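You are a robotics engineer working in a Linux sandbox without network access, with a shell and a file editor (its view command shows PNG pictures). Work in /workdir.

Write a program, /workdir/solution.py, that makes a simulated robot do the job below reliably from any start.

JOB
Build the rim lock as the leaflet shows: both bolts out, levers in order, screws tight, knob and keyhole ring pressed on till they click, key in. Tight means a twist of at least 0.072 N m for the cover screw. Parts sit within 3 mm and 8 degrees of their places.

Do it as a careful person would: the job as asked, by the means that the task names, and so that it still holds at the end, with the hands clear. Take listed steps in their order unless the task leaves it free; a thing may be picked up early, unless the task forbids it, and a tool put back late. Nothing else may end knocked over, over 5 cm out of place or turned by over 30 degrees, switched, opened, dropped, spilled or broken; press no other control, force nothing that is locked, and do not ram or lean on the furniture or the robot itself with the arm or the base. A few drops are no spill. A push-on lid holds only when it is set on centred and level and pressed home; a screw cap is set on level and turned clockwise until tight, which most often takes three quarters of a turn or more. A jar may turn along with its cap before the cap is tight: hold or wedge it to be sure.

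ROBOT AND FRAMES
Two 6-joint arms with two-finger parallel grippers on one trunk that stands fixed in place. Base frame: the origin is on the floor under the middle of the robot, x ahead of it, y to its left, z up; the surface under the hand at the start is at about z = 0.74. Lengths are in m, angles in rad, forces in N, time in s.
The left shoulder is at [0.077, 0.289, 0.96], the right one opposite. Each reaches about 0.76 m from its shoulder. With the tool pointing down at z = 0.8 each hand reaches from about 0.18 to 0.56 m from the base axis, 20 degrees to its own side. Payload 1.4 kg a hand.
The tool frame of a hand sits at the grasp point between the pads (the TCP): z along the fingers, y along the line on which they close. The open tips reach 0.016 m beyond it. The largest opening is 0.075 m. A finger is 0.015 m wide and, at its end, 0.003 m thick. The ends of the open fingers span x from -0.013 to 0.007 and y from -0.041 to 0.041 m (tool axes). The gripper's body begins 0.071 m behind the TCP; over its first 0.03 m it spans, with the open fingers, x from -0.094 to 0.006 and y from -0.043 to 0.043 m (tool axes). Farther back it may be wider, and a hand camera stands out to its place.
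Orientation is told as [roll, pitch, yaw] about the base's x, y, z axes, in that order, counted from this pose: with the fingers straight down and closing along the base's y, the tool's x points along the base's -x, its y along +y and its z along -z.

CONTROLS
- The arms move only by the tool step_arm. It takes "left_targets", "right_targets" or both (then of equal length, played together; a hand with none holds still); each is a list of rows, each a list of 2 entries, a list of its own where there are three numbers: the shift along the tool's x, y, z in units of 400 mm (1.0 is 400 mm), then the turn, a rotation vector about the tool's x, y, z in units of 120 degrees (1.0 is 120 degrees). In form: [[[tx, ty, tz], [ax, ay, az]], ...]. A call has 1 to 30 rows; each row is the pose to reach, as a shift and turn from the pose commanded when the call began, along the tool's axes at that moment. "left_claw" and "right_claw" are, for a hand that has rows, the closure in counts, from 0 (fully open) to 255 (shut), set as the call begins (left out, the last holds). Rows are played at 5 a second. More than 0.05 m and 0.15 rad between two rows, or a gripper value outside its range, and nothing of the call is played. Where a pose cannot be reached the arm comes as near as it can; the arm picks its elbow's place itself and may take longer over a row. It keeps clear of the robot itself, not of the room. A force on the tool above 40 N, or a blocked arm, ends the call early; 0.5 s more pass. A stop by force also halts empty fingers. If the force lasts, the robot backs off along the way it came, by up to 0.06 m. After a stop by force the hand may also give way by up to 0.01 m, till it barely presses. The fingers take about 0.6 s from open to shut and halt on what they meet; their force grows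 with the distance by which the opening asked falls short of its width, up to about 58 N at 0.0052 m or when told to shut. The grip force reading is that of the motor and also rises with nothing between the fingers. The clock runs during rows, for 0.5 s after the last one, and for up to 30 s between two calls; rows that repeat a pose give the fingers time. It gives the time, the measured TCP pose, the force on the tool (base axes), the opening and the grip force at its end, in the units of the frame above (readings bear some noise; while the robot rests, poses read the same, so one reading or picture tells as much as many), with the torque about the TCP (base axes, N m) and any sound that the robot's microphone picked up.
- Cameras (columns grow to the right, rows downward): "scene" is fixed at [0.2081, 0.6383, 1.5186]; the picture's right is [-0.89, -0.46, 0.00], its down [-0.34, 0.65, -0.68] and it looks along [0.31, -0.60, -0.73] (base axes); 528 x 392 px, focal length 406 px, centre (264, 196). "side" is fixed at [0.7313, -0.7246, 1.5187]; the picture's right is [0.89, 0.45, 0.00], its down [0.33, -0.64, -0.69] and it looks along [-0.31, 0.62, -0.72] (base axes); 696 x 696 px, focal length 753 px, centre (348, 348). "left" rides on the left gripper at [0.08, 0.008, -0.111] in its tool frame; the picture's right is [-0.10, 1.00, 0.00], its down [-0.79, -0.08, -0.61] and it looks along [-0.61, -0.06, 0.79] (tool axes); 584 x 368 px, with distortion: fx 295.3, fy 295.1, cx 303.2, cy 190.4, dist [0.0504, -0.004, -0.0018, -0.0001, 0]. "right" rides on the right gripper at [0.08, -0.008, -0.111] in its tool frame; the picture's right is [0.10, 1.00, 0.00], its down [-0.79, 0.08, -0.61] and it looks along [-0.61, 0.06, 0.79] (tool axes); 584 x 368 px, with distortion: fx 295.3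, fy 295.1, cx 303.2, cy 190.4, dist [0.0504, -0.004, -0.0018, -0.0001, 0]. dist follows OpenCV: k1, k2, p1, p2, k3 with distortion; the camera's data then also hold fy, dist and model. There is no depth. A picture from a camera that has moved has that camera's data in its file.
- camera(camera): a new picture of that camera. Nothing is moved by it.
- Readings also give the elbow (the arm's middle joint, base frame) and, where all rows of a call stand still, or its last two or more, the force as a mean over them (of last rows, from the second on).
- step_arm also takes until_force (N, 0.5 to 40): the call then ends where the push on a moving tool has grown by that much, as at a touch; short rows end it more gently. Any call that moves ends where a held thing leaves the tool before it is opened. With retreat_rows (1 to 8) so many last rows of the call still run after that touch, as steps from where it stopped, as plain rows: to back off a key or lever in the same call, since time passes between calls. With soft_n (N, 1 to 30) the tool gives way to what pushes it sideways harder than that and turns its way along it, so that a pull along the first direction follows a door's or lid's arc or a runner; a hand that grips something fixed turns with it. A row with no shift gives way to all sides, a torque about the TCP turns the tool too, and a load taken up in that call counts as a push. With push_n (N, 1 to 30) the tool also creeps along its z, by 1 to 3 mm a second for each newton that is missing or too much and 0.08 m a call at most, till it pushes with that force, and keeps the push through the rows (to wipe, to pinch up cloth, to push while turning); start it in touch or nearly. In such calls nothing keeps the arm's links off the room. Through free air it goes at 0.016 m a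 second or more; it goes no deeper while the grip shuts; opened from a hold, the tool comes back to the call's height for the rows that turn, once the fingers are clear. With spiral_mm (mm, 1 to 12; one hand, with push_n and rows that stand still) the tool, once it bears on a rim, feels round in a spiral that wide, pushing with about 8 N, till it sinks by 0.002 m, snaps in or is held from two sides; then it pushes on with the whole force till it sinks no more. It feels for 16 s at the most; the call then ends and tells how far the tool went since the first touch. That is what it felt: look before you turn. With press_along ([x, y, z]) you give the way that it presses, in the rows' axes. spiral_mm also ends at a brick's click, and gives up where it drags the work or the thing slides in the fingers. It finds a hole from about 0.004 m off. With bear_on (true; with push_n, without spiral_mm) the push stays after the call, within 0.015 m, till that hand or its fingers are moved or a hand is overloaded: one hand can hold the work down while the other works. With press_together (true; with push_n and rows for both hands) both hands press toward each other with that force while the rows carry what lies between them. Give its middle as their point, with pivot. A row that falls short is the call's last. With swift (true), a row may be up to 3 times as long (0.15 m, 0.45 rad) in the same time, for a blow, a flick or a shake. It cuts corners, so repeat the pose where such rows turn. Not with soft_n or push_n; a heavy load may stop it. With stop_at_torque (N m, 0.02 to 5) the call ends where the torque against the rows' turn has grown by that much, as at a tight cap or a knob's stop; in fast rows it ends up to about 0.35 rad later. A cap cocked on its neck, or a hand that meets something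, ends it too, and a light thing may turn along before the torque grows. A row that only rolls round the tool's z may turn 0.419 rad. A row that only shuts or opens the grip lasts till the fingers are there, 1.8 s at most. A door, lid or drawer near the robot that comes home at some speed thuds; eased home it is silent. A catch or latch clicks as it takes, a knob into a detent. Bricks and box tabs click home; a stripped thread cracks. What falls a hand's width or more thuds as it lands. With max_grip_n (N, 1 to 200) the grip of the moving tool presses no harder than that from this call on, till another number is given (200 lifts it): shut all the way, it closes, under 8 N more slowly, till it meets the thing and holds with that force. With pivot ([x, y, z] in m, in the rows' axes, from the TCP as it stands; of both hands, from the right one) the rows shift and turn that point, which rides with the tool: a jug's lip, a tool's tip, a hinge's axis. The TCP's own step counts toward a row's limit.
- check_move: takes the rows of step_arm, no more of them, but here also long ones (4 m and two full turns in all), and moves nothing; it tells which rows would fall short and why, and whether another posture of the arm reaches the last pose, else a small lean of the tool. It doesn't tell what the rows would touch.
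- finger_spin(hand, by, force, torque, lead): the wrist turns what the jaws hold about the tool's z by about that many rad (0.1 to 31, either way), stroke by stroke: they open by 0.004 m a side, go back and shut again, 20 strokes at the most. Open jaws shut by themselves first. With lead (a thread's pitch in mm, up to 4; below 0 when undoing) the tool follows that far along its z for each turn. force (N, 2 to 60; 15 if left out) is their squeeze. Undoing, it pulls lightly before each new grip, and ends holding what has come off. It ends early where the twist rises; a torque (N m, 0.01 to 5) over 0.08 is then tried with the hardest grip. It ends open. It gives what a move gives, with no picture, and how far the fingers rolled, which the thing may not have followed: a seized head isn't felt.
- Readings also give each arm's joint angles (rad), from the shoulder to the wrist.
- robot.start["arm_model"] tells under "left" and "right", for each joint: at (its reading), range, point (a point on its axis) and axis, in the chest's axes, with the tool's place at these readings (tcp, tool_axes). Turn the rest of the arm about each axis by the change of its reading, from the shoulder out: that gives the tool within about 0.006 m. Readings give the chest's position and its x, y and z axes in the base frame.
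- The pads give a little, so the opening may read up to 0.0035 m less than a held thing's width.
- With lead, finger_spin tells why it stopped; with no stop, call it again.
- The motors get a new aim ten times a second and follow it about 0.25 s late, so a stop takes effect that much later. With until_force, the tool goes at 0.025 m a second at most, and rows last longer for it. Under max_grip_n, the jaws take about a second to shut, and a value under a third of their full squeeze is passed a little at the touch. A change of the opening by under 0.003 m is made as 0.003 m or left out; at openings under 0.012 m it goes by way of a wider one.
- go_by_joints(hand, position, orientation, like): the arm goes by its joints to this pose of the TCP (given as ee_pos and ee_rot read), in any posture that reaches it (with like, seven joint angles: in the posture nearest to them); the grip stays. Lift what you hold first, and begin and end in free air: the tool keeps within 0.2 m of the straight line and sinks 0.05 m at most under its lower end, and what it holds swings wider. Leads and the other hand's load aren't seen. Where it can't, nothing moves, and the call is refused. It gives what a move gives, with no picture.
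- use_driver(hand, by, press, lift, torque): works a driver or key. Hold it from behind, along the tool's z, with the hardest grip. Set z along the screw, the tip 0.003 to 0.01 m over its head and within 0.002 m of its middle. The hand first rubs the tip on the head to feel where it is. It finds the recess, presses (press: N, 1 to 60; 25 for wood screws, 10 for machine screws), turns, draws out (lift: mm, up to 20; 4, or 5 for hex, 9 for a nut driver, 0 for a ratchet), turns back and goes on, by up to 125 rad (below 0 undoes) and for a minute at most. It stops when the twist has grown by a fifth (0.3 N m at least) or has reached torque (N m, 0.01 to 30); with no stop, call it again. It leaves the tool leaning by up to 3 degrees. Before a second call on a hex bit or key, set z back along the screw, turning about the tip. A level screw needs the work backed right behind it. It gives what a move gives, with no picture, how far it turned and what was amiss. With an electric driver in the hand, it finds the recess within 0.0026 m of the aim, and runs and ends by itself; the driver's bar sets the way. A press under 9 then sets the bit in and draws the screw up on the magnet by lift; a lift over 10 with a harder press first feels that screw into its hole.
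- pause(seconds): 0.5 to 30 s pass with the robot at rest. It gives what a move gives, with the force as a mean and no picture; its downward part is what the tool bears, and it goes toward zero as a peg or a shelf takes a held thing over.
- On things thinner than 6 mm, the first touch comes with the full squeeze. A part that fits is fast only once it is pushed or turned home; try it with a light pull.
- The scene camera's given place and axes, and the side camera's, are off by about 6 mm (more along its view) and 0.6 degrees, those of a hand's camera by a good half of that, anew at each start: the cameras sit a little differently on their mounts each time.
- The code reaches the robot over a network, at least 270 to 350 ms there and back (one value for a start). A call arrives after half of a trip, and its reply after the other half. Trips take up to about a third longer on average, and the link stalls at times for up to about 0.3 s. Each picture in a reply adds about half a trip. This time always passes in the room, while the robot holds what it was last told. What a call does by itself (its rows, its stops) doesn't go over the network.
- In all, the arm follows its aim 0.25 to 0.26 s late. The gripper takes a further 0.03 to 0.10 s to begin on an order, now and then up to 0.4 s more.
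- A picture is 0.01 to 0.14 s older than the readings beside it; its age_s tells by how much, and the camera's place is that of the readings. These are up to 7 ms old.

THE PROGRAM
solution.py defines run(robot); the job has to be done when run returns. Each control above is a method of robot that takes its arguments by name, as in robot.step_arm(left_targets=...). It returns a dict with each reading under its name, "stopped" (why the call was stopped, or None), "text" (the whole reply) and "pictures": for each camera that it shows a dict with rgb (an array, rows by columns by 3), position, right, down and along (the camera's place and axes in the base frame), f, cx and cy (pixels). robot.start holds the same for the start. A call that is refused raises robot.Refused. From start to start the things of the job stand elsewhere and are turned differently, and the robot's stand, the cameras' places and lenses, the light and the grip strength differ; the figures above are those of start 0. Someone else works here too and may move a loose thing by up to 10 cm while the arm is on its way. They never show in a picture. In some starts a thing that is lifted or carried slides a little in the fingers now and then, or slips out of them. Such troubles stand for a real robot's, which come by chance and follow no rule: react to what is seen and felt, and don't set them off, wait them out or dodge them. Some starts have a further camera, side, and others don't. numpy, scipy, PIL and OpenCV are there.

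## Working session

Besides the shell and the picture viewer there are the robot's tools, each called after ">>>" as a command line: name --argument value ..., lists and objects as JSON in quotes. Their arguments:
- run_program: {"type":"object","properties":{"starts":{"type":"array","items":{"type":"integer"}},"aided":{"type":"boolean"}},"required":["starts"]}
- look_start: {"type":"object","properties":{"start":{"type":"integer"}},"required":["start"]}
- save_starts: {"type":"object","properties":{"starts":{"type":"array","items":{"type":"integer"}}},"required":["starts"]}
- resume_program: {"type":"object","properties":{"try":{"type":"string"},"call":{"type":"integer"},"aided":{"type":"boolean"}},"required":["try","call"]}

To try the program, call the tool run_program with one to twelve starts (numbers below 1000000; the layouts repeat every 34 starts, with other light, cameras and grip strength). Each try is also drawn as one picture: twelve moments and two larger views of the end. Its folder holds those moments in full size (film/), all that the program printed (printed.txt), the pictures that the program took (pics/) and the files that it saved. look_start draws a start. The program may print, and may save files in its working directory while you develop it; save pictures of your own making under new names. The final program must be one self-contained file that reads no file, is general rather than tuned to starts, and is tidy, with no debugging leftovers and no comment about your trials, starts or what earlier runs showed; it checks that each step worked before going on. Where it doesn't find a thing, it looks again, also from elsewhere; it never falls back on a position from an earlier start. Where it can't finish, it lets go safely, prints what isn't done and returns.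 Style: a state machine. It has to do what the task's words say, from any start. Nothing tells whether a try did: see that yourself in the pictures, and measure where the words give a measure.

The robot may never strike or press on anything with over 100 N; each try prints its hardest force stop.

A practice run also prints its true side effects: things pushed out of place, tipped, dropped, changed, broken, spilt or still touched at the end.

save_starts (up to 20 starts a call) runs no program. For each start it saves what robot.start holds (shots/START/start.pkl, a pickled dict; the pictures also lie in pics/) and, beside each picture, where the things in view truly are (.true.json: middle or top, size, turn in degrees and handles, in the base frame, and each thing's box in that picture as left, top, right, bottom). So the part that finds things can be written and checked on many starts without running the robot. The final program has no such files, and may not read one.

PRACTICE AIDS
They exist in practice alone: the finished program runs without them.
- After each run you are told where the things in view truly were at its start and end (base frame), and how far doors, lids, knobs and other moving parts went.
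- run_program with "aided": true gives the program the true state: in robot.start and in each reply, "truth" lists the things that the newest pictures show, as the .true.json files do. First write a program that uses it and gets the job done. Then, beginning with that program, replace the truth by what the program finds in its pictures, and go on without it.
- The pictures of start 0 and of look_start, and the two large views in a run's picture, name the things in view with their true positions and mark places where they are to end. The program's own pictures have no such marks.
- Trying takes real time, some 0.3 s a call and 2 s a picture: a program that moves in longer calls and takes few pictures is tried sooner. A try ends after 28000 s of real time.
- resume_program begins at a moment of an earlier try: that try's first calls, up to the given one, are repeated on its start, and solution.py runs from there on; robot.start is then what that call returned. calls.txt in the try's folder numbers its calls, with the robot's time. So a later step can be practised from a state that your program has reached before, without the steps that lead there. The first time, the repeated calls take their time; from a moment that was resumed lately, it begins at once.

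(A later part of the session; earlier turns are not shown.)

```bash
cd /workdir && cat src/d_wfit.py src/e_kin.py src/f_arm.py
```

```text
def twist_about(frame, twist):
    """The motion, in the base frame, of a twist given in the axes of `frame`."""
    return frame @ pose(twist[:3], rot(twist[3:])) @ inv(frame)


def pixel_motion(view, points, frame):
    """How the points' pixels move with each of the six parts of a twist."""
    axes = frame[:3, :3].T
    moves = [*axes, *np.cross(axes[:, None], points - frame[:3, 3])]
    uv = view.project(points)
    return np.stack([(view.project(points + 1e-3 * move) - uv) * 1e3 for move in moves], -1)


class Match:
    """Lays a shape's edges over those in some pictures."""

    def __init__(self, views, shape, others=(), cue="shade"):
        self.views, self.shape, self.others, self.cue = views, shape, others, cue
        self.covariance = None

    def _edges(self, where, most):
        """For each picture, up to `most` of the visible edge pieces in the shape's own frame."""
        for view in self.views:
            points, tangents = view.visible_edges(self.shape, where, self.others, most)
            if len(points) > 5:
                yield view, points, tangents

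    def search(self, guess, frame, *ranges):
        """The best of the poses on a grid of twists (six ranges, in mm and degrees) about `frame`."""
        twists = np.array(list(itertools.product(*ranges))) * sigmas(1, 1)
        total = -1e-4 * np.linalg.norm(twists, axis=1)
        for view, points, tangents in self._edges(guess, 500):
            points, tangents = apply(guess, points), tangents @ guess[:3, :3].T
            uv, normals, lengths = view.outline(points, tangents)
            motion = pixel_motion(view, points, frame).reshape(-1, 6)
            for chunk in np.array_split(np.arange(len(twists)), len(twists) // 2000 + 1):
                moved = uv + (twists[chunk] @ motion.T).reshape(len(chunk), -1, 2)
                contrast = view.contrast(moved, normals, self.cue, coarse=True)
                total[chunk] += (contrast / (contrast + 2)) @ np.minimum(lengths, 1.5)
        return twist_about(frame, twists[total.argmax()]) @ guess

    def refine(self, guess, frame, doubt, spreads=(2.5, 1.5, 1, 0.7, 0.7)):
        """Least-squares pose near the guess; `doubt` holds the guess's spread in the axes of `frame`."""
        twist, where = np.zeros(6), guess
        for step, spread in enumerate(spreads):
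            if step in (0, len(spreads) - 2):
                edges = list(self._edges(where, 2500))
            normal, pull = np.diag(doubt ** -2.0), -twist / doubt ** 2
            for view, points, tangents in edges:
                points = apply(where, points)
                uv, normals, lengths = view.outline(points, tangents @ where[:3, :3].T)
                offsets, trust = view.edge_offsets(uv, normals, spread, self.cue)
                rows = np.einsum("nik,ni->nk", pixel_motion(view, points, frame), normals)
                weights = trust * np.minimum(lengths, 1.5) / (2 + spread ** 2)
                normal += (rows.T * weights) @ rows
                pull += rows.T @ (weights * offsets)
            twist += np.linalg.solve(normal, pull * (1.5 if step < len(spreads) - 1 else 1))
            where = twist_about(frame, twist) @ guess
        axes = np.kron(np.eye(2), frame[:3, :3])
        self.covariance = axes @ np.linalg.inv(normal) @ axes.T
        return where

    def ribbing(self, view, where):
        """A factor for how plainly a picture shows the coils of a spring; 1 if it cannot tell."""
        if self.shape is not SPRING or np.linalg.norm(view.eye - where[:3, 3]) > 280:
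            return 1.0
        points = apply(where, [(x, 0, z) for x in (-2, 0, 2) for z in steps(9, 0.5)])
        uv, normals, _ = view.outline(points, where[:3, 2])
        contrast = view.contrast(uv, normals[:, ::-1] * (1, -1), "shade")[view.sees(points, self.others)]
        return (np.sum(0.3 + 2.5 * contrast / (contrast + 3)) + 10) / (len(contrast) + 10)

    def score(self, where):
        """The share, from 0 to 1, of the shape's visible edges that the pictures bear out."""
        found, expected = 0.0, 15.0
        for view, points, tangents in self._edges(where, 1500):
            uv, normals, lengths = view.outline(apply(where, points), tangents @ where[:3, :3].T)
            found += view.edge_offsets(uv, normals, 0.7, self.cue)[1] @ np.minimum(lengths, 1.5) * self.ribbing(view, where)
            expected += np.minimum(lengths, 1.5).sum()
        return found / expected

# ---------------------------------------------------------------- arm geometry

def spun(axis, angles):
    """Poses that turn about the x, y or z axis (0, 1 or 2) by an array of angles."""
    i, j = (axis + 1) % 3, (axis + 2) % 3
    t = np.tile(np.eye(4), (*np.shape(angles), 1, 1))
    t[..., i, i] = t[..., j, j] = np.cos(angles)
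    t[..., j, i] = np.sin(angles)
    t[..., i, j] = -t[..., j, i]
    return t


class Linkage:
    """Kinematics of one arm. At zero the upper arm stands, the forearm is level and the hand hangs."""
    AXES = (2, 1, 1, 1, 0, 2)
    STRETCHED = 0.2 - np.pi / 2

    def __init__(self, model, chest):
        moving = [0, 1, 3, 4, 5, 6]
        at, limits, axes, points = (np.array(model[k])[moving] for k in ("at", "range", "axis", "point"))
        points = (points + chest) * 1000
        tool = pose((np.array(model["tcp"]) + chest) * 1000, Rotation.from_matrix(model["tool_axes"]).as_matrix().T)
        wrist = points[4] + axes[4] * ((points[5] - points[4]) @ axes[4])
        self.base = np.r_[points[0, :2], points[1, 2]]
        self.lengths = np.linalg.norm(np.diff([self.base, *points[1:4], wrist], axis=0), axis=1)
        self.wrist = apply(inv(tool), wrist)
        offset, upper, fore, drop = self.lengths
        self.links = [pose(self.base), pose(X * offset), pose(Z * upper), pose(X * fore), pose(-Z * drop), pose()]
        self.flange = inv(pose(self.wrist, HAND_DOWN))
        start = self.joints(tool)
        signs = np.sign([frame[:3, k] @ axis for frame, k, axis in zip(self.frames(start), self.AXES, axes)])
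        self.limits = np.sort(start[:, None] + signs[:, None] * (limits - at[:, None]))

    def frames(self, joints):
        """The pose of each link, and last that of the tool."""
        frames = [np.eye(4)]
        for link, axis, angle in zip(self.links, self.AXES, np.moveaxis(joints, -1, 0)):
            frames.append(frames[-1] @ link @ spun(axis, angle))
        return frames[1:] + [frames[-1] @ self.flange]

    def tool(self, joints):
        return self.frames(joints)[-1]

    def joints(self, tool):
        """Joint angles for tool poses; NaN where the arm is too short."""
        offset, upper, fore, drop = self.lengths
        x, y, z = np.moveaxis(tool[..., :3, :3] @ self.wrist + tool[..., :3, 3] - self.base, -1, 0)
        yaw = np.arctan2(y, x)
        m = spun(2, -yaw)[..., :3, :3] @ tool[..., :3, :3] @ HAND_DOWN
        pitch = np.arctan2(m[..., 0, 2], m[..., 2, 2])
        out, up = np.hypot(x, y) - offset + drop * np.sin(pitch), z + drop * np.cos(pitch)
        span = np.hypot(out, up)
        with np.errstate(invalid="ignore"):
            shoulder = np.arctan2(out, up) - np.arccos((upper ** 2 + span ** 2 - fore ** 2) / (2 * upper * span))
            elbow = np.arcsin((upper ** 2 + fore ** 2 - span ** 2) / (2 * upper * fore))
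            side = -np.arcsin(m[..., 1, 2])
        return np.stack([yaw, shoulder, elbow, pitch - shoulder - elbow, side,
                         np.arctan2(m[..., 1, 0], m[..., 1, 1])], -1)

    def leeway(self, joints):
        """Degrees left to the nearest joint limit or to the stretched elbow."""
        room = np.minimum(joints - self.limits[:, 0], self.limits[:, 1] - joints)
        room[..., 2] = np.minimum(room[..., 2], (joints[..., 2] - self.STRETCHED) / 2)
        return np.degrees(np.nan_to_num(room.min(-1), nan=-1.0))

# ---------------------------------------------------------------- one arm

TIPS = 16 * Z


def hand_points(opening):
    """Points on the fingers, palm, wrist and camera, in the tool's frame."""
    points = []
    for z in (16, 14, 11, 8, 4, 0, -5, -11, -18, -26, -37, -50):
        back, front, inner, outer = (np.interp(-z, -FINGER[:, 0], column) for column in FINGER.T[1:])
        points += [(x, side * (opening / 2 + y), z) for x in np.linspace(back, front, 5 if z > 6 else 7)
                   for y in (inner, outer) for side in (1, -1)]
    points += itertools.product(np.linspace(-94, 9, 6), np.linspace(-48, 48, 6), [-55])
    points += itertools.product((-94, -44, 9), (-48, 48), (-80, -105))
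    points += itertools.product((-85, -44, -5), (-38, 38), (-140, -200))
    points += itertools.product((40, 74, 102), (-20, 20), (-104, -132))
    return np.array(points)


def hand_shapes(opening):
    return [(FINGERS[side], pose((0, side * opening / 2, 0))) for side in (1, -1)] + [(PALM, pose())]


def platform_gap(points):
    """How far points stay from the platform that the arms stand on."""
    return np.maximum(points[..., 0] - 160, points[..., 2] - 860)


def glide(start, end, stride=30.0, with_start=False):
    """Evenly spaced poses on the straight way from start to end."""
    shift, swing = end[:3, 3] - start[:3, 3], rotvec(end[:3, :3] @ start[:3, :3].T)
    count = int(max(np.linalg.norm(shift) / stride, np.linalg.norm(swing) / 0.1)) + 1
    return [nudged(start, np.r_[shift, swing] * k / count, start[:3, 3]) for k in range(not with_start, count + 1)]


def way_in(tools):
    """The direction from which the open hand comes to a thing that lies on the bench."""
    return unit(Z - 2 * tools[..., :3, 2])


def camera_pose(picture):
    axes = np.array([picture["right"], picture["down"], picture["along"]]).T
    return pose(np.array(picture["position"]) * 1000, Rotation.from_matrix(axes).as_matrix())


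class Uncharted:
    """What is taken for granted about the bench until it has been surveyed."""
    HEADROOM = 90

    def roof(self, points):
        return TABLE + 35

    def leaflet_gap(self, points):
        return LEAFLET_FOOT + LEAFLET_SLOPE * (points[..., 2] - TABLE) - points[..., 0]


class Arm:
    """Moves one hand in true coordinates and takes its pictures.

    The motors' readings are off by a constant angle and a little sag at each joint, and the
    camera and the shoulder sit a little off their mounts. `errors` holds all that once it has
    been measured. The first joint also has some play, which is kept track of as it turns.
    """
    SAFE_HEIGHT = TABLE + 125
    LAG = np.array([2.5, 3.5, 6.5, 6.5, 2.8, 3.0]) / 1000
    SHAKE = np.outer([1, -0.85, 0.7, -0.55, 0.4, -0.25, 0.1, 0], [8, 12, -11, 16, 12, 14]) / 1000
    ERROR_DOUBT = np.r_[np.radians([2.0] * 6), 5e-5, 8e-5, 2e-4, 2e-4, sigmas(0.8, 0.3), sigmas(5, 0.7)]
    PLAY = 0.0015
    STIFFNESS = np.array([80, 80, 80, 10, 10, 10]) * 1000.0
    ATTITUDES = [turn(Z, yaw) @ turn(Y, -tilt) @ turn(X, lean) @ HAND_DOWN
                 for yaw in range(-165, 180, 15) for tilt in (-20, -10, 0, 10, 20, 30) for lean in (-15, 0, 15)]

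    def __init__(self, robot, side):
        self.robot, self.side = robot, side
        self.sign = 1 if side == "left" else -1
        self.linkage = Linkage(robot.start["arm_model"][side], np.array(robot.start["chest position"]))
        self.swing, self.play_taken, self.clicked = 0.0, 0.0, False
        self.take(robot.start)
        self.lose_aim()
        self.mount = inv(self.reading) @ camera_pose(robot.start["pictures"][side])
        self.balance = colour_balance(robot.start["pictures"][side]["rgb"])
        self.errors = np.zeros(len(self.ERROR_DOUBT))
        self.unload()
        self.ground = Uncharted()

    def take(self, reply):
        """Keeps the readings of a reply."""
        orientation = Rotation.from_euler("xyz", reply[f"{self.side}_ee_rot"]).as_matrix() @ HAND_DOWN
        reading = pose(np.array(reply[f"{self.side}_ee_pos"]) * 1000, orientation)
        swing = self.linkage.joints(reading)[0]
        self.swing, self.play_taken = swing, np.clip(self.play_taken + self.swing - swing, -self.PLAY, self.PLAY)
        self.reading = nudged(reading, np.r_[0, 0, 0, Z * self.play_taken], self.linkage.base)
        self.opening = reply[f"{self.side}_opening"] * 1000
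        self.clicked |= bool(re.search("heard:.*(snap|click)", reply["text"]))
        self.reply = reply

    # ---- readings and true poses

    def camera(self, reading, errors):
        joints = self.linkage.joints(reading)
        frames = self.linkage.frames(joints)
        weight = apply(reading, (-44, 0, -110))
        levers = [np.cross(f[:3, k], f[:3, 3] - weight)[2] for f, k in zip(frames[1:5], Linkage.AXES[1:5])]
        joints += errors[:6] + np.r_[0, errors[6:10] * levers, 0]
        camera = self.linkage.tool(joints) @ self.mount @ pose(errors[10:13], rot(errors[13:16]))
        return nudged(camera, errors[16:], self.linkage.base)

    def true_pose(self, reading):
        return self.camera(reading, self.errors) @ inv(self.mount)

    @property
    def tool(self):
        return self.true_pose(self.reading)

    def rough_joints(self, tools):
        shoulder = nudged(pose(), self.errors[16:], self.linkage.base)
        mount = self.mount @ pose(self.errors[10:13], rot(self.errors[13:16]))
        return self.linkage.joints(inv(shoulder) @ tools @ self.mount @ inv(mount)) - self.errors[:6]

    def leeway(self, tools):
        return self.linkage.leeway(self.rough_joints(tools))

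    def reading_for(self, tool):
        if self.leeway(tool) < -3:
            raise Setback(f"a pose is out of the {self.side} arm's reach")
        reading = self.linkage.tool(self.rough_joints(tool))
        return reading @ inv(self.true_pose(reading)) @ tool

    # ---- moves

    def lose_aim(self):
        self.aim, self.aim_known = self.reading, False

    def try_play(self, aims, **options):
        """Commands a row of poses, given as the motors read them, and tells whether it was played to its end."""
        for chunk in np.array_split(np.array(aims), (len(aims) - 1) // 30 + 1):
            rows = [[list(s[:3, 3] / 400), list(np.degrees(rotvec(s[:3, :3])) / 120)] for s in inv(self.aim) @ chunk]
            self.take(self.robot.step_arm(**{f"{self.side}_targets": rows}, **options))
            self.aim = chunk[-1]
            if self.reply["stopped"] or "out of reach" in self.reply["text"]:
                self.lose_aim()
                return False
        return True

    def play(self, aims, **options):
        if not self.try_play(aims, **options):
            raise Setback(self.reply["stopped"] or f"the {self.side} hand fell short of a pose")

    def compliance(self, tool, point=TIPS):
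        """By how much each joint's aim has to lead for every newton that a point of the tool presses down."""
        frames = self.linkage.frames(self.rough_joints(tool) + self.errors[:6])
        arms = [np.cross(apply(frames[-1], point) - f[:3, 3], f[:3, k])[2] for f, k in zip(frames, Linkage.AXES)]
        return np.nan_to_num(arms) / self.STIFFNESS

    def droop(self, tool):
        """By how much the load pulls each joint down."""
        return self.weight * self.compliance(tool, self.load.mean(0)) if self.weight else 0.0

    def aims_for(self, tools, forces=0.0, point=TIPS):
        """Aims that take the hand from the first of some poses through the others, pressing down with some forces.

        Each leads its pose by as much as friction, the load and the force hold the joints back.
        """
        joints, lags = self.linkage.joints(np.array([self.reading_for(tool) for tool in tools])), [np.zeros(6)]
        for turned in np.nan_to_num(np.diff(joints, axis=0)):
            lags.append(np.clip(lags[-1] + 2 * turned, -self.LAG, self.LAG))
        leads = np.array(lags) - self.droop(tools[-1]) + np.outer(forces, self.compliance(tools[-1], point))
        return list(self.linkage.tool(joints + leads)[1:])

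    def move(self, target, stride=15.0, force=0.0):
        self.follow(self.aims_for(glide(self.tool, target, stride, True), force))

    def rock(self, aims):
        """Plays aims that swing to and fro and die away, which leaves the first joint in the middle of its play."""
        self.play(glide(self.aim, aims[0], 15.0) + aims[1:])
        self.play_taken = 0.0
        self.take(self.reply)

    def ease(self, target, *onward, force=0.0):
        """Goes to a pose, shakes the friction out of the joints there, and goes on through some further poses."""
        joints = self.linkage.joints(self.reading_for(target)) - self.droop(target)
        forces = force * np.linspace(0, 1, len(onward) + 1) ** 4
        self.rock([*self.linkage.tool(joints + np.r_[self.SHAKE[-1:], self.SHAKE]), *self.aims_for([target, *onward], forces)])

    def land(self, target, way, height):
        """Comes straight down on a pose, and again if the fingertips end too far off. They may stop short on the table."""
        short = max(TABLE + 1.3 - apply(target, hand_points(self.opening))[:, 2].min(), 0)
        lead = np.zeros(3)
        for attempt in range(6):
            goal = shifted(target, lead - min(2 * short, 2) * Z)
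            self.ease(*glide(shifted(goal, height * way), goal, 4.0, True))
            miss = twist_between(self.tool, target, TIPS)[:3]
            miss[2] = min(miss[2] + short, 0) if short else miss[2]
            harmless = 0.4 * (miss @ target[:3, 1]) * target[:3, 1]
            if np.linalg.norm((miss - harmless) / (1.3, 1.3, 0.8)) < 1 + attempt / 5 or np.linalg.norm(miss) > 10:
                break
            lead = np.clip(lead + 0.4 * miss, -1.5, 1.5)
        if np.linalg.norm(miss) > 4:
            raise Setback(f"something is in the way of the {self.side} hand")

    def press(self):
        """Presses straight down, harder and harder, till something clicks or the robot will press no more."""
        start, compliance = self.aim, self.compliance(self.tool)
        for force in (6, 10, 14, 18, 22, 26, 30, 33, 40):
            aim = self.linkage.tool(self.linkage.joints(start) + compliance * force)
            if not self.try_play(glide(self.aim, aim, 6.0) + [aim] * 2):
                return
            if self.clicked:
                break
        self.play(glide(self.aim, start, 10.0))

    def drag(self, by):
        """Bears lightly on what the fingertips touch, and draws it along."""
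        start = self.tool
        self.move(start, force=3.0)
        self.move(shifted(start, by), 5.0, 3.0)
        self.move(shifted(self.tool, 20 * Z))

    def outline(self, joints):
        """Where the points of the hand and of its load truly are at some joint angles."""
        return apply(self.true_pose(self.linkage.tool(joints)), np.vstack([hand_points(self.opening), self.load]))

    def lifted(self, joints, rise, back):
        """Joint angles with the tool that much higher and nearer. At its limits the arm draws in and the wrist gives way."""
        inward = -turn(Z, np.degrees(joints[0])) @ X
        options = self.linkage.joints(np.array([shifted(self.linkage.tool(joints), Z * rise + inward * (back + by))
                                                for by in np.linspace(0, rise, 8)]))
        bent = np.nan_to_num(options[:, 2], nan=-np.pi) > min(joints[2], self.linkage.STRETCHED + 0.06) - 1e-6
        chosen = options[bent.argmax()] if bent.any() else joints
        return np.clip(chosen, self.linkage.limits[:, 0] + 0.02, self.linkage.limits[:, 1] - 0.02)

    def route(self, start, end, level):
        """Joint angles for the way up, across and down. The hand and its load cross above a level, clear of the leaflet."""
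        def climb(joints, back=0.0):
            rise = max(0.0, level - self.outline(joints)[:, 2].min())
            return [self.lifted(joints, by, back) for by in np.linspace(0, rise, int(rise / 20) + 2)]

        def leaflet_gap(way):
            return min(self.ground.leaflet_gap(self.outline(joints)).min() for joints in way)

        up, down = climb(start), climb(end)
        sweep = np.linspace(up[-1], down[-1], int(np.abs(down[-1] - up[-1]).max() / 0.09) + 2)
        for back in range(0, 200, 30):
            across = [climb(joints, back)[-1] for joints in sweep]
            if leaflet_gap(across) > min(20, leaflet_gap([up[-1], down[-1]]) - 4):
                break
        return up, across, down[::-1]

    def travel(self, target):
        """Goes to a pose in free air, no higher than it takes to clear what lies beneath the way."""
        start, end = self.linkage.joints(self.reading), self.linkage.joints(self.reading_for(target))
        points = np.vstack([self.outline(joints) for joints in self.route(start, end, self.SAFE_HEIGHT)[1]])
        spare = (points[:, 2] - self.ground.roof(points)).min() - self.ground.HEADROOM
        up, across, down = self.route(start, end, self.SAFE_HEIGHT - max(spare, 0))
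        if not self.aim_known:
            self.follow(self.linkage.tool(np.array(up)))
            self.regain_aim()
            up = up[-1:]
        self.follow(self.linkage.tool(np.array([*up[1:], *across, *down]) - self.droop(target)))

    def unload(self):
        self.load, self.weight = np.zeros((0, 3)), 0.0

    def follow(self, poses):
        self.play([aim for a, b in zip([self.aim, *poses], poses) for aim in glide(a, b, 40.0)])

    def regain_aim(self):
        """Commands an absolute pose, so that the relative rows count from a known one."""
        angles = Rotation.from_matrix(self.aim[:3, :3] @ HAND_DOWN).as_euler("xyz")
        self.take(self.robot.go_by_joints(hand=self.side, position=list(self.aim[:3, 3] / 1000),
                                          orientation=list(angles)))
        self.aim_known = True

    def set_opening(self, width, force=200):
        claw = int(np.clip(round(255 * (1 - width / WIDEST)), 0, 255))
        for play in (self.try_play, self.play):
            if play([self.aim] * (4 if force > 8 else 8), max_grip_n=force, **{f"{self.side}_claw": claw}):
                break

    def open_wide(self):
        if self.opening < WIDEST - 1:
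            self.set_opening(WIDEST)

    def withdraw(self):
        """Lets go of whatever the fingers may have caught, and takes them back and up as far as that can be done."""
        self.unload()
        self.try_play(glide(self.aim, self.reading))
        self.set_opening(self.opening + 4)
        self.try_play(glide(self.aim, shifted(self.reading, 30 * way_in(self.reading)), 8.0))

    @property
    def rest(self):
        return pose((230, self.sign * 400, 960), turn(Z, self.sign * 20) @ HAND_DOWN)

    @property
    def parked(self):
        return np.linalg.norm((self.tool - self.rest)[:3, 3]) < 40

    def park(self):
        if not self.parked:
            self.travel(self.rest)

    # ---- pictures

    def place(self, view):
        """Sets the camera's pose, its colours and the hand's shapes of a picture by the present calibration."""
        view.camera, view.balance = self.camera(view.reading, self.errors), self.balance
        view.hand = [(shape, inv(self.mount) @ where) for shape, where in view.shapes]

    def look(self):
        self.take(self.robot.pause(seconds=0.5))
        view = View(self.robot.camera(camera=self.side)["pictures"][self.side])
        view.arm, view.reading, view.shapes = self, self.reading, hand_shapes(self.opening)
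        self.place(view)
        return view

    def find_eye(self, pictures):
        """Measures where the camera sits on the hand, from the mean of some pictures of the open fingers."""
        hand = pose(Z * 2 * TABLE)
        view = View(dict(pictures[0], rgb=np.mean([picture["rgb"] for picture in pictures], axis=0)), hand @ self.mount)
        match = Match([view], open_jaws(self.sign))
        jaws = match.search(hand, view.camera, steps(9, 0.6), steps(9, 0.6), steps(15, 1.5), [0], [0], [0])
        jaws = match.refine(jaws, view.camera, sigmas(4, 0.2), (2.5, 2, 1.5, 1, 0.7, 0.7, 0.7))
        self.mount = inv(jaws) @ view.camera

    def vantages(self, spot, distances):
        """Reachable poses from which the camera has a spot in plain sight, and how poor each view is."""
        sight = self.mount[:3, :3] @ unit(np.array([0, -0.27, 1]))
        tools = np.array([pose(spot - r @ (self.mount[:3, 3] + sight * d), r) for d in distances for r in self.ATTITUDES])
        slants = np.degrees(np.arccos(-tools[:, 2, :3] @ sight))
        flaws = np.maximum(slants, 22) + np.repeat(distances, len(self.ATTITUDES)) / 8 - min(distances) / 8
        ok = self.leeway(tools) > 5
        points = apply_each(tools[ok], hand_points(WIDEST)[::3])
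        ok[ok] = ((points[..., 2] > self.ground.roof(points) + 35) & (self.ground.leaflet_gap(points) > 15)
                  & (platform_gap(points) > 25)).all(1)
        return tools[ok], flaws[ok]

    def effort(self, tools):
        """Degrees by which the busiest joint has to turn to get to each pose."""
        return np.degrees(np.abs(self.rough_joints(tools) - self.linkage.joints(self.reading)).max(-1))

    def look_at(self, spot, distances):
        tools, flaws = self.vantages(spot, distances)
        if not len(tools):
            raise Setback(f"the {self.side} camera cannot be brought to a place")
        self.travel(tools[np.argmin(flaws + 0.25 * self.effort(tools))])
        return self.look()

    def stereo(self, spot, tools, flaws):
        """How poor the best pair of some vantages is that see a spot from well apart, and that pair."""
        if not len(tools):
            return np.inf, []
        sights = unit(apply_each(tools, self.mount[None, :3, 3])[:, 0] - spot)
        some = np.argsort(flaws + 0.05 * self.effort(tools))[:400]
        apart = np.degrees(np.arccos(np.clip(sights[some] @ sights[some].T, -1, 1)))
        joints = np.degrees(self.rough_joints(tools[some]))
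        costs = (flaws[some, None] + flaws[some] + 1.5 * np.maximum(32 - apart, 0)
                 + 0.05 * np.abs(joints[:, None] - joints).max(-1))
        return costs.min(), tools[some[list(np.unravel_index(costs.argmin(), costs.shape))]]
```

```bash
cd /workdir && cat src/g_parts.py src/h_calib.py
```

```text
# ---------------------------------------------------------------- the parts and how to hold them

PAD = np.array([(x, 0, z) for z in np.arange(16, -12, -0.25) for x in np.arange(-27, 5.6, 0.25)
                if x >= -5.2 - (16 - z) * 0.8])
TILTS = steps(60, 7.5)
ASIDE = np.arange(-45, 1, 7.5)    # at these tilts the camera sees a rod in the fingers from its side
SPINS = [flat(0, 0, 0, yaw) for yaw in range(0, 360, 15)]


@dataclass
class Grip:
    tool: np.ndarray    # the tool's pose in the part's frame
    width: float
    slack: float        # how much wider than that the fingers come to it
    cost: float
    final: bool         # the part can be put home in this grip


def pinches(point, across, width, beyond, cost=0.0, final=True, down=-Z, tilts=TILTS, leans=(0,), slack=8.0):
    """Grips that close along `across` on a point, with the fingertips that far beyond it."""
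    grips = []
    for tilt in tilts:
        r = turn(Y, tilt)
        depths = PAD @ r[2]
        spot = PAD[np.abs(depths - depths.max() + beyond) < 0.2].mean(0)
        for y, lean in itertools.product((across, -across), leans):
            axes = np.c_[np.cross(y, down), y, down] @ turn(X, lean)
            grips.append(Grip(pose(point - axes @ r @ spot, axes @ r), width, slack,
                              cost + (lean / 12) ** 2, final and not lean))
    return grips


def round_about(point, width, beyond, yaws, cost=0.0, tilts=TILTS):
    return [grip for yaw in yaws for grip in pinches(point, turn(Z, yaw) @ X, width, beyond, cost, tilts=tilts)]


def any_way(point, across, width, beyond, cost=1.0, down=-Z):
    """Grips from all sides on a line through a part. They only serve to carry it."""
    return [grip for quarter in range(4) for grip in pinches(point, across, width, beyond, cost, False,
                                                             turn(across, 90 * quarter) @ down, steps(45, 15), (-15, 0, 15))]


def askew(point, width, beyond, down):
    """Grips on a lying rod that bring it round as the fingers close."""
    return [grip for skew in (-40, -20, 20, 40)
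            for grip in pinches(point, turn(down, skew) @ X, width, beyond, 1.5 + (skew / 25) ** 2, False, down,
                                steps(45, 15), (-15, 0, 15), 10 + abs(skew) / 4)]


def lying(shape, rotation=np.eye(3), height=0.0):
    """The pose in which a shape, so turned, rests with its middle over the origin."""
    corners = np.vstack(shape.corners) @ rotation.T
    low, high = corners.min(0), corners.max(0)
    return pose((*-(low + high)[:2] / 2, height - low[2]), rotation)


@dataclass(eq=False)
class Thing:
    """Something on the bench, and how to know it in a picture."""
    name: str
    shape: Shape
    colour: str
    rests: list = None          # poses in which it may lie, the likeliest first
    mark: Shape = None          # the piece of it that has the colour, if not all
    ground: str = "table"       # what is seen round that piece; None for anything else
    cue: str = "shade"          # what shows its edges best against the table
    rock: float = 0.0           # mm and degrees by which it may lie off its resting pose
    twins: list = None          # turns that leave it as it was
    where: np.ndarray = None
    tumbled: bool = False       # it lies in none of its resting poses

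    def __post_init__(self):
        self.rests = self.rests or [lying(self.shape)]
        self.twins = np.array(self.twins or [pose()])

    @property
    def middle(self):
        return apply(self.where, self.shape.centre)

    @property
    def looseness(self):
        """The spread of its pose, in base axes, about a fair guess of where it lies."""
        return sigmas((5, 5, self.rock or 0.3), (self.rock or 0.2, self.rock or 0.2, 8))

    @property
    def least_score(self):
        """The share of its edges that has to show for it to count as seen."""
        return {"steel": 0.15 if self.shape.radius < 20 else 0.25, "brass": 0.35, "any": 0.45}.get(self.colour, 0.28)

    def nearest_rest(self, where):
        """The resting pose that is nearest to a fitted one."""
        rest, twin = min(itertools.product(self.rests, self.twins), key=lambda pair: np.linalg.norm(
            (pair[0][2] - (where @ pair[1])[2] + (0, 0, 0, TABLE)) * (50, 50, 50, 1)))
        turned = (where @ twin)[:3, :3] @ rest[:3, :3].T
        place = flat(0, 0, TABLE, heading(turned[:2, 0] + turned[1::-1, 1] * (1, -1))) @ rest @ inv(twin)
        return shifted(place, (apply(where, self.shape.centre) - apply(place, self.shape.centre)) * (1, 1, 0))

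    def rests_at(self, where, within):
        """Tells whether a pose is within about so many mm of a resting one."""
        shift, angle = self.apart(where, self.nearest_rest(where))
        return shift < within + self.rock and angle < within * (2 + 40 / self.shape.radius) + self.rock

    def at_rest(self, where):
        return where if self.rock or self.tumbled else self.nearest_rest(where)

    def lay(self, where, within):
        """Takes it to lie at a pose, or in the nearest resting pose if that is within so many mm."""
        self.tumbled = not self.rests_at(where, within)
        self.where = self.at_rest(where)

    def is_round(self, where):
        return len(self.twins) >= len(SPINS) and abs(where[2, 2]) > 0.9

    def apart(self, a, b):
        """By how many mm and degrees two poses of it differ."""
        shift = np.linalg.norm(twist_between(a, b, self.shape.centre)[:3])
        if len(self.twins) >= len(SPINS):
            cosine = a[:3, 2] @ b[:3, 2]
            return shift, np.degrees(np.arccos(min(1.0, abs(cosine) if self.shape in (SPRING, RING) else cosine)))
        return shift, min(angle_between(a @ twin, b) for twin in self.twins)


@dataclass(eq=False)
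class Part(Thing):
    """A piece of the lock, and how it goes in."""
    home: np.ndarray = None     # its pose in the case's frame
    entry: float = 0.0          # how far above its home it begins to be guided
    drop: float = 0.0           # how far above its home the fingers may stop
    enough: float = 2.5         # up to this far above its home it may be let go
    proud: float = 2.2          # up to this far above its home it counts as being in, if not yet fast
    weight: float = 0.2
    slides: bool = False        # nothing holds it in its place along its x
    tip: tuple = (0, 0, 0)      # the point of it that has the least room going in
    grips: list = None
    finish: str = None          # "screw" or "press", if it has to be made fast
    failed_grips: list = field(default_factory=list)
    fast: bool = False
    fitted: bool = False

    def is_in(self, home):
        """Tells whether it has gone into its place, whether or not it has been made fast."""
        shift = twist_between(home, self.where, self.shape.centre)
        return np.hypot(*shift[:2]) < 2.4 and -2.5 < shift[2] < self.proud and self.apart(home, self.where)[1] < 6.5

    def shunned(self, tools):
        """An extra cost on the grips that are like one that has failed."""
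        return sum(1.5 * np.exp(((tools[:, :3, :3] * t[:3, :3]).sum((1, 2)) - 3) * 4) for t in self.failed_grips)


def fixtures():
    return (Thing("case", CASE, "dark", [pose()], mark=Shape(box(-75, 75, -56, 56, 8, RIM)), ground="warm"),
            Thing("lever rack", RACK, "warm"), Thing("spindle stand", STAND, "warm"),
            Thing("screwdriver", DRIVER, "any", [lying(DRIVER, turn(Y, 92))], ground=None, twins=SPINS))


def works():
    """The parts that go into the case, in the leaflet's order."""
    yield Part("deadbolt", DEADBOLT, "brass", home=pose((*PIVOT, FLOOR)), entry=19, weight=1.45, slides=True, tip=(30, 0, 0),
               grips=pinches((78, 0, 9), Y, 24, 3) + pinches((101, 0, 10), Y, 24, 2, 1)
               + pinches((88.5, 0, 10), X, 36.1, 4, 0.3) + any_way((80, 0, 8), Y, 24, 3)
               + any_way((80, 0, 8), Z, 16, 3, down=Y) + any_way((35, 0, 1.5), Y, 20, 2, 2))
    tail = Shape(Prism(arc(0, 0, 9.5, 98, 262) + [(31, -13.8), (31, 10), (20.3, 12.3)], 0, 3))
    flat_grips = (pinches((42, 0, 1.5), Y, 28, 2.0) + pinches((42, 0, 1.5), Y, 28, 1.3, 0.5)
                  + pinches((12.4, 0, 1.5), X, 43.8, 1.3, 6, False, slack=4.5)
                  + pinches((60, 0, 1.5), X, 8, 1.3, 3.5, False, slack=4.5)
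                  + any_way((42, 0, 1.5), Y, 28, 2.5, 2) + any_way((55, 0, 1.5), Y, 28, 1.5, 2)
                  + any_way((0, 0, 1.5), Y, 19.2, 1.5, 2) + any_way((20, 0, 1.5), Z, 3, 0.5, 2, Y))
    for k, colour in enumerate(("red", "yellow", "green", "blue", "white")):
        yield Part(f"{colour} lever", LEVER, colour, [lying(LEVER, height=14), lying(LEVER)], tail, None,
                   home=pose((*PIVOT, 15 + 3 * k)), entry=16 - 3 * k, drop=0.3, enough=min(4, 14.4 - 3 * k), weight=0.4,
                   grips=flat_grips)
    yield Part("latch", LATCH, "brass", home=pose((-55.5, LATCH_LINE, FLOOR)), entry=19, weight=0.85, slides=True, tip=(85, 0, 0),
               grips=pinches((66, 0, 1.8), Y, 10, 1.8, 0.8) + pinches((127.5, 7, 11), X, 34, 2.5, 0.5)
               + any_way((119, 0, 8), Y, 20, 3, 0.5) + any_way((119, 0, 8), Z, 16, 3, down=Y)
               + any_way((85, 0, 1.8), Y, 10, 1.8))
    yield Part("follower", FOLLOWER, "brass", home=flat(*HUB, FLOOR, -90), entry=9, enough=1,
               grips=round_about((0, 0, 15.3), 17.8, 2.7, range(0, 180, 15), 0.4)
               + round_about((0, 0, 13), 17.8, 4, range(60, 121, 15)) + any_way((0, 0, 9), Y, 17.8, 3)
               + any_way((0, 0, 9), Z, 18, 3, down=Y) + any_way((23, 0, 9.5), Y, 7, 2.5, 2))
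    yield Part("spring", SPRING, "steel", [lying(SPRING, turn(Y, 90), 0.4)], cue="tint",
               twins=[spin @ pose(r=turn(X, flip)) for spin in SPINS[::2] for flip in (0, 180)],
               home=pose((40.5, LATCH_LINE, 21.5), turn(Y, 90)), entry=12.5, drop=2, enough=4.5, proud=5.7,
               grips=pinches((0, 0, 0), Y, 12, 2.5, down=X) + pinches((0, 0, 0), Y, 12, 2.5, 0.7, down=X, slack=4.5)
               + any_way((0, 0, 8), Y, 12, 3) + pinches((0, 0, 0), Z, 27, 3.5, 2, False, down=X))


def trim():
    """The cover and what goes onto it, in the leaflet's order."""
    yield Part("cover", COVER, "dark", [lying(COVER, height=8)], rock=12, home=pose((0, 0, RIM)), entry=4.3,
               enough=2, weight=2.9, tip=(-46, 0, 0),
               grips=[grip for off in steps(75, 15) for grip in round_about((*HUB, 9), 23.8, 5, [22 + off], (off / 35) ** 2)])
    level = turn(X, 79.5) @ -Z
    by_head = (pinches((0, 0, 15.9), X, 8.8, 3.5, tilts=[0]) + pinches((0, 0, 15.9), X, 8.8, 4, 1, down=level)
               + pinches((0, 0, 15.9), X, 8.8, 3.2, 1.2, False, level, leans=steps(20, 10))
               + askew((0, 0, 15.9), 8.8, 3.2, level)
               + pinches((0, 0, 8.9), np.cross(level, X), 17.8, 2.4, 3, False, level, steps(45, 15), (-15, 0, 15)))
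    for name, hole in zip(("first", "second"), SCREW_HOLES):
        yield Part(f"{name} screw", SCREW, "steel", [lying(SCREW, turn(X, -79.5))], cue="tint", twins=SPINS,
                   home=pose((*hole, LID - 14)), entry=14, drop=6, enough=8.5, proud=9.5, grips=by_head, finish="screw")
    yield Part("spindle", SPINDLE, "steel", twins=SPINS[::6], home=flat(*HUB, FLOOR), entry=33.5, enough=6,
               grips=round_about((0, 0, 47), 7.7, 7, range(0, 90, 15), tilts=ASIDE)
               + round_about((0, 0, 47), 7.7, 7, range(0, 90, 15), 0.5, [7.5])
               + pinches((0, 0, 49), X, 7.7, 3.5, 1, down=Y) + any_way((0, 0, 20), X, 8, 3.5))
    yield Part("rose", ROSE, "brass", twins=SPINS, home=pose((*HUB, LID)), entry=11.5, enough=4, weight=0.45,
               grips=pinches((0, 0, 1.2), X, 46, 1.2) + pinches((0, 0, 1.2), X, 46, 3, 1, False, Z)
               + pinches((0, 0, 1.2), X, 46, 3, 2, False, Y))
    yield Part("keyhole ring", RING, "brass", twins=SPINS + [spin @ pose(9 * Z, turn(X, 180)) for spin in SPINS],
               home=pose((*RING_SEAT, LID)), entry=4.2, proud=3.5, finish="press",
               grips=pinches((0, 0, 6.3), X, 32, 3.2) + pinches((0, 0, 4.5), X, 32, 3, 1, False, Y))
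    slanting = [grip for slope, width in ((30, 45.2), (45, 41.3), (60, 36.9)) for grip in pinches(
        (0, 0, 32.3), turn(Y, slope) @ X, width, 8, slope / 12, False, turn(Y, slope) @ -Z, steps(75, 7.5))]
    yield Part("knob", KNOB, "white", twins=SPINS, home=pose((*HUB, 45.5)), entry=20.5, enough=15, proud=16, weight=1.4,
               finish="press", grips=pinches((0, 0, 32.3), X, 48.8, 10) + any_way((0, 0, 32.3), X, 48.8, 8)
               + any_way((0, 0, 8), X, 22.4, 4) + slanting)
    level = turn(X, 97) @ -Z
    yield Part("key", KEY, "steel", [lying(KEY, turn(X, -97))], cue="tint", home=pose((*KEYHOLE, FLOOR)), entry=26, enough=9,
               grips=pinches((0, 0, 76), Y, 3.6, 13, tilts=ASIDE) + pinches((0, 0, 73.5), X, 32, 7, 3, tilts=ASIDE)
               + pinches((0, 0, 76), Y, 3.6, 13, 5) + pinches((0, 0, 73.5), X, 32, 7, 8)
               + pinches((0, 0, 38), X, 6, 4, 0, False, level, leans=steps(30, 10))
               + pinches((0, 0, 26), X, 6, 4, 1, False, level, leans=steps(30, 10))
               + askew((0, 0, 38), 6, 4, level) + any_way((0, 0, 38), X, 6, 3, 1.5) + any_way((0, 0, 38), Y, 6, 3, 1.5))


# ---------------------------------------------------------------- calibration against the things on the bench

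class Sighting:
    """A thing's pose relative to the camera, as one picture has it."""
    UNMODELLED = sigmas(0.4, 0.4)

    def __init__(self, match, thing, found):
        self.view, self.thing, self.score = match.views[0], thing, match.score(found)
        self.seen = inv(self.view.camera) @ found
        by_size = np.r_[(apply(found, thing.shape.centre) - self.view.eye) * 0.5 / thing.shape.radius, 0, 0, 0]
        self.weight = np.linalg.inv(2 * match.covariance + np.diag(self.UNMODELLED ** 2) + np.outer(by_size, by_size))

    def miss(self, errors):
        camera = self.view.arm.camera(self.view.reading, errors)
        return twist_between(self.thing.where, camera @ self.seen, self.thing.shape.centre)


def first_sighting(case, view):
    """Sights the case from a camera whose own pose is known only roughly."""
    fits = []
    for _, place in likely_places(case, pose(), [view], [], 1):
        middle = apply(place, CASE.centre)
        along, distance = unit(middle - view.eye), np.linalg.norm(middle - view.eye)
        across = unit(np.cross(along, view.camera[:3, 1]))
        frame = pose(middle, np.c_[across, np.cross(along, across), along])
        for flip in (0, 180):
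            match = Match([view], CASE)
            found = match.search(place @ flat(0, 0, 0, flip), frame, steps(10, 2), steps(10, 2),
                                 steps(0.081, 0.02) * distance, steps(4, 4), steps(4, 4), steps(4, 2))
            found = match.refine(match.refine(found, frame, sigmas(15, 4)), frame, sigmas(15, 4))
            fits.append(Sighting(match, case, found))
    fits.sort(key=lambda fit: -fit.score)
    return fits[0] if fits and fits[0].score > max(0.28, 1.12 * fits[1].score) else None


def next_sighting(thing, view, others):
    """Sights a thing whose place is known to some millimetres."""
    if view.sees(apply(thing.where, thing.shape.some(40)), others).mean() < 0.5:
        return None
    match, frame = Match([view], thing.shape, others, thing.cue), pose(apply(thing.where, thing.shape.centre))
    found = match.search(thing.where, frame, steps(7, 1), steps(7, 1), steps(4, 2), [0], [0], steps(1, 1))
    sighting = Sighting(match, thing, match.refine(found, frame, sigmas(6, 1.5)))
    return sighting if sighting.score > 0.33 else None


def adjust(arms, sightings):
    """Sets the arms' errors and the things' poses so that all sightings agree."""
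    things = list(dict.fromkeys(s.thing for s in sightings))
    doubts = [Arm.ERROR_DOUBT] * len(arms) + [thing.looseness * (10, 10, 1, 1, 1, 1) for thing in things]
    doubt = np.concatenate(doubts)
    slots = dict(zip([*arms, *things], np.split(np.arange(len(doubt)), np.cumsum([len(d) for d in doubts]))))
    state = np.concatenate([*[arm.errors for arm in arms], np.zeros(6 * len(things))])
    for thing in things:
        thing.where = thing.at_rest(thing.where)
    for tolerance in (1e4, 100, 20, 8, 8):
        normal, pull = np.diag(doubt ** -2.0), -state / doubt ** 2
        for s in sightings:
            errors, rows = s.view.arm.errors, np.zeros((6, len(doubt)))
            miss = s.miss(errors)
            rows[:, slots[s.thing]] = -np.eye(6)
            for slot, step in zip(slots[s.view.arm], np.diag(Arm.ERROR_DOUBT / 100)):
                rows[:, slot] = (s.miss(errors + step) - miss) / step.sum()
            weight = s.weight / (1 + miss @ s.weight @ miss / tolerance)
            normal += rows.T @ weight @ rows
            pull -= rows.T @ weight @ miss
        step = np.linalg.solve(normal, pull)
        state += step
        for arm in arms:
            arm.errors = state[slots[arm]].copy()
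        for thing in things:
            thing.where = nudged(thing.where, step[slots[thing]], apply(thing.where, thing.shape.centre))


def varied_vantages(arm, spot, count):
    """Poses that look at a spot from postures as unlike one another as can be, in a short round."""
    tools, slants = map(np.concatenate, zip(*[arm.vantages(spot, [d]) for d in (230, 290, 360, 430)]))
    tools = tools[slants <= max(45, np.median(slants))]
    joints = arm.rough_joints(tools) * (2, 1.5, 1.5, 1, 1.5, 0.6)
    chosen = [np.argmin(arm.effort(tools))]
    while len(chosen) < count:
        chosen.append(np.linalg.norm(joints[:, None] - joints[chosen], axis=2).min(1).argmax())
    return tools[sorted(chosen, key=lambda k: joints[k, 5])]
```

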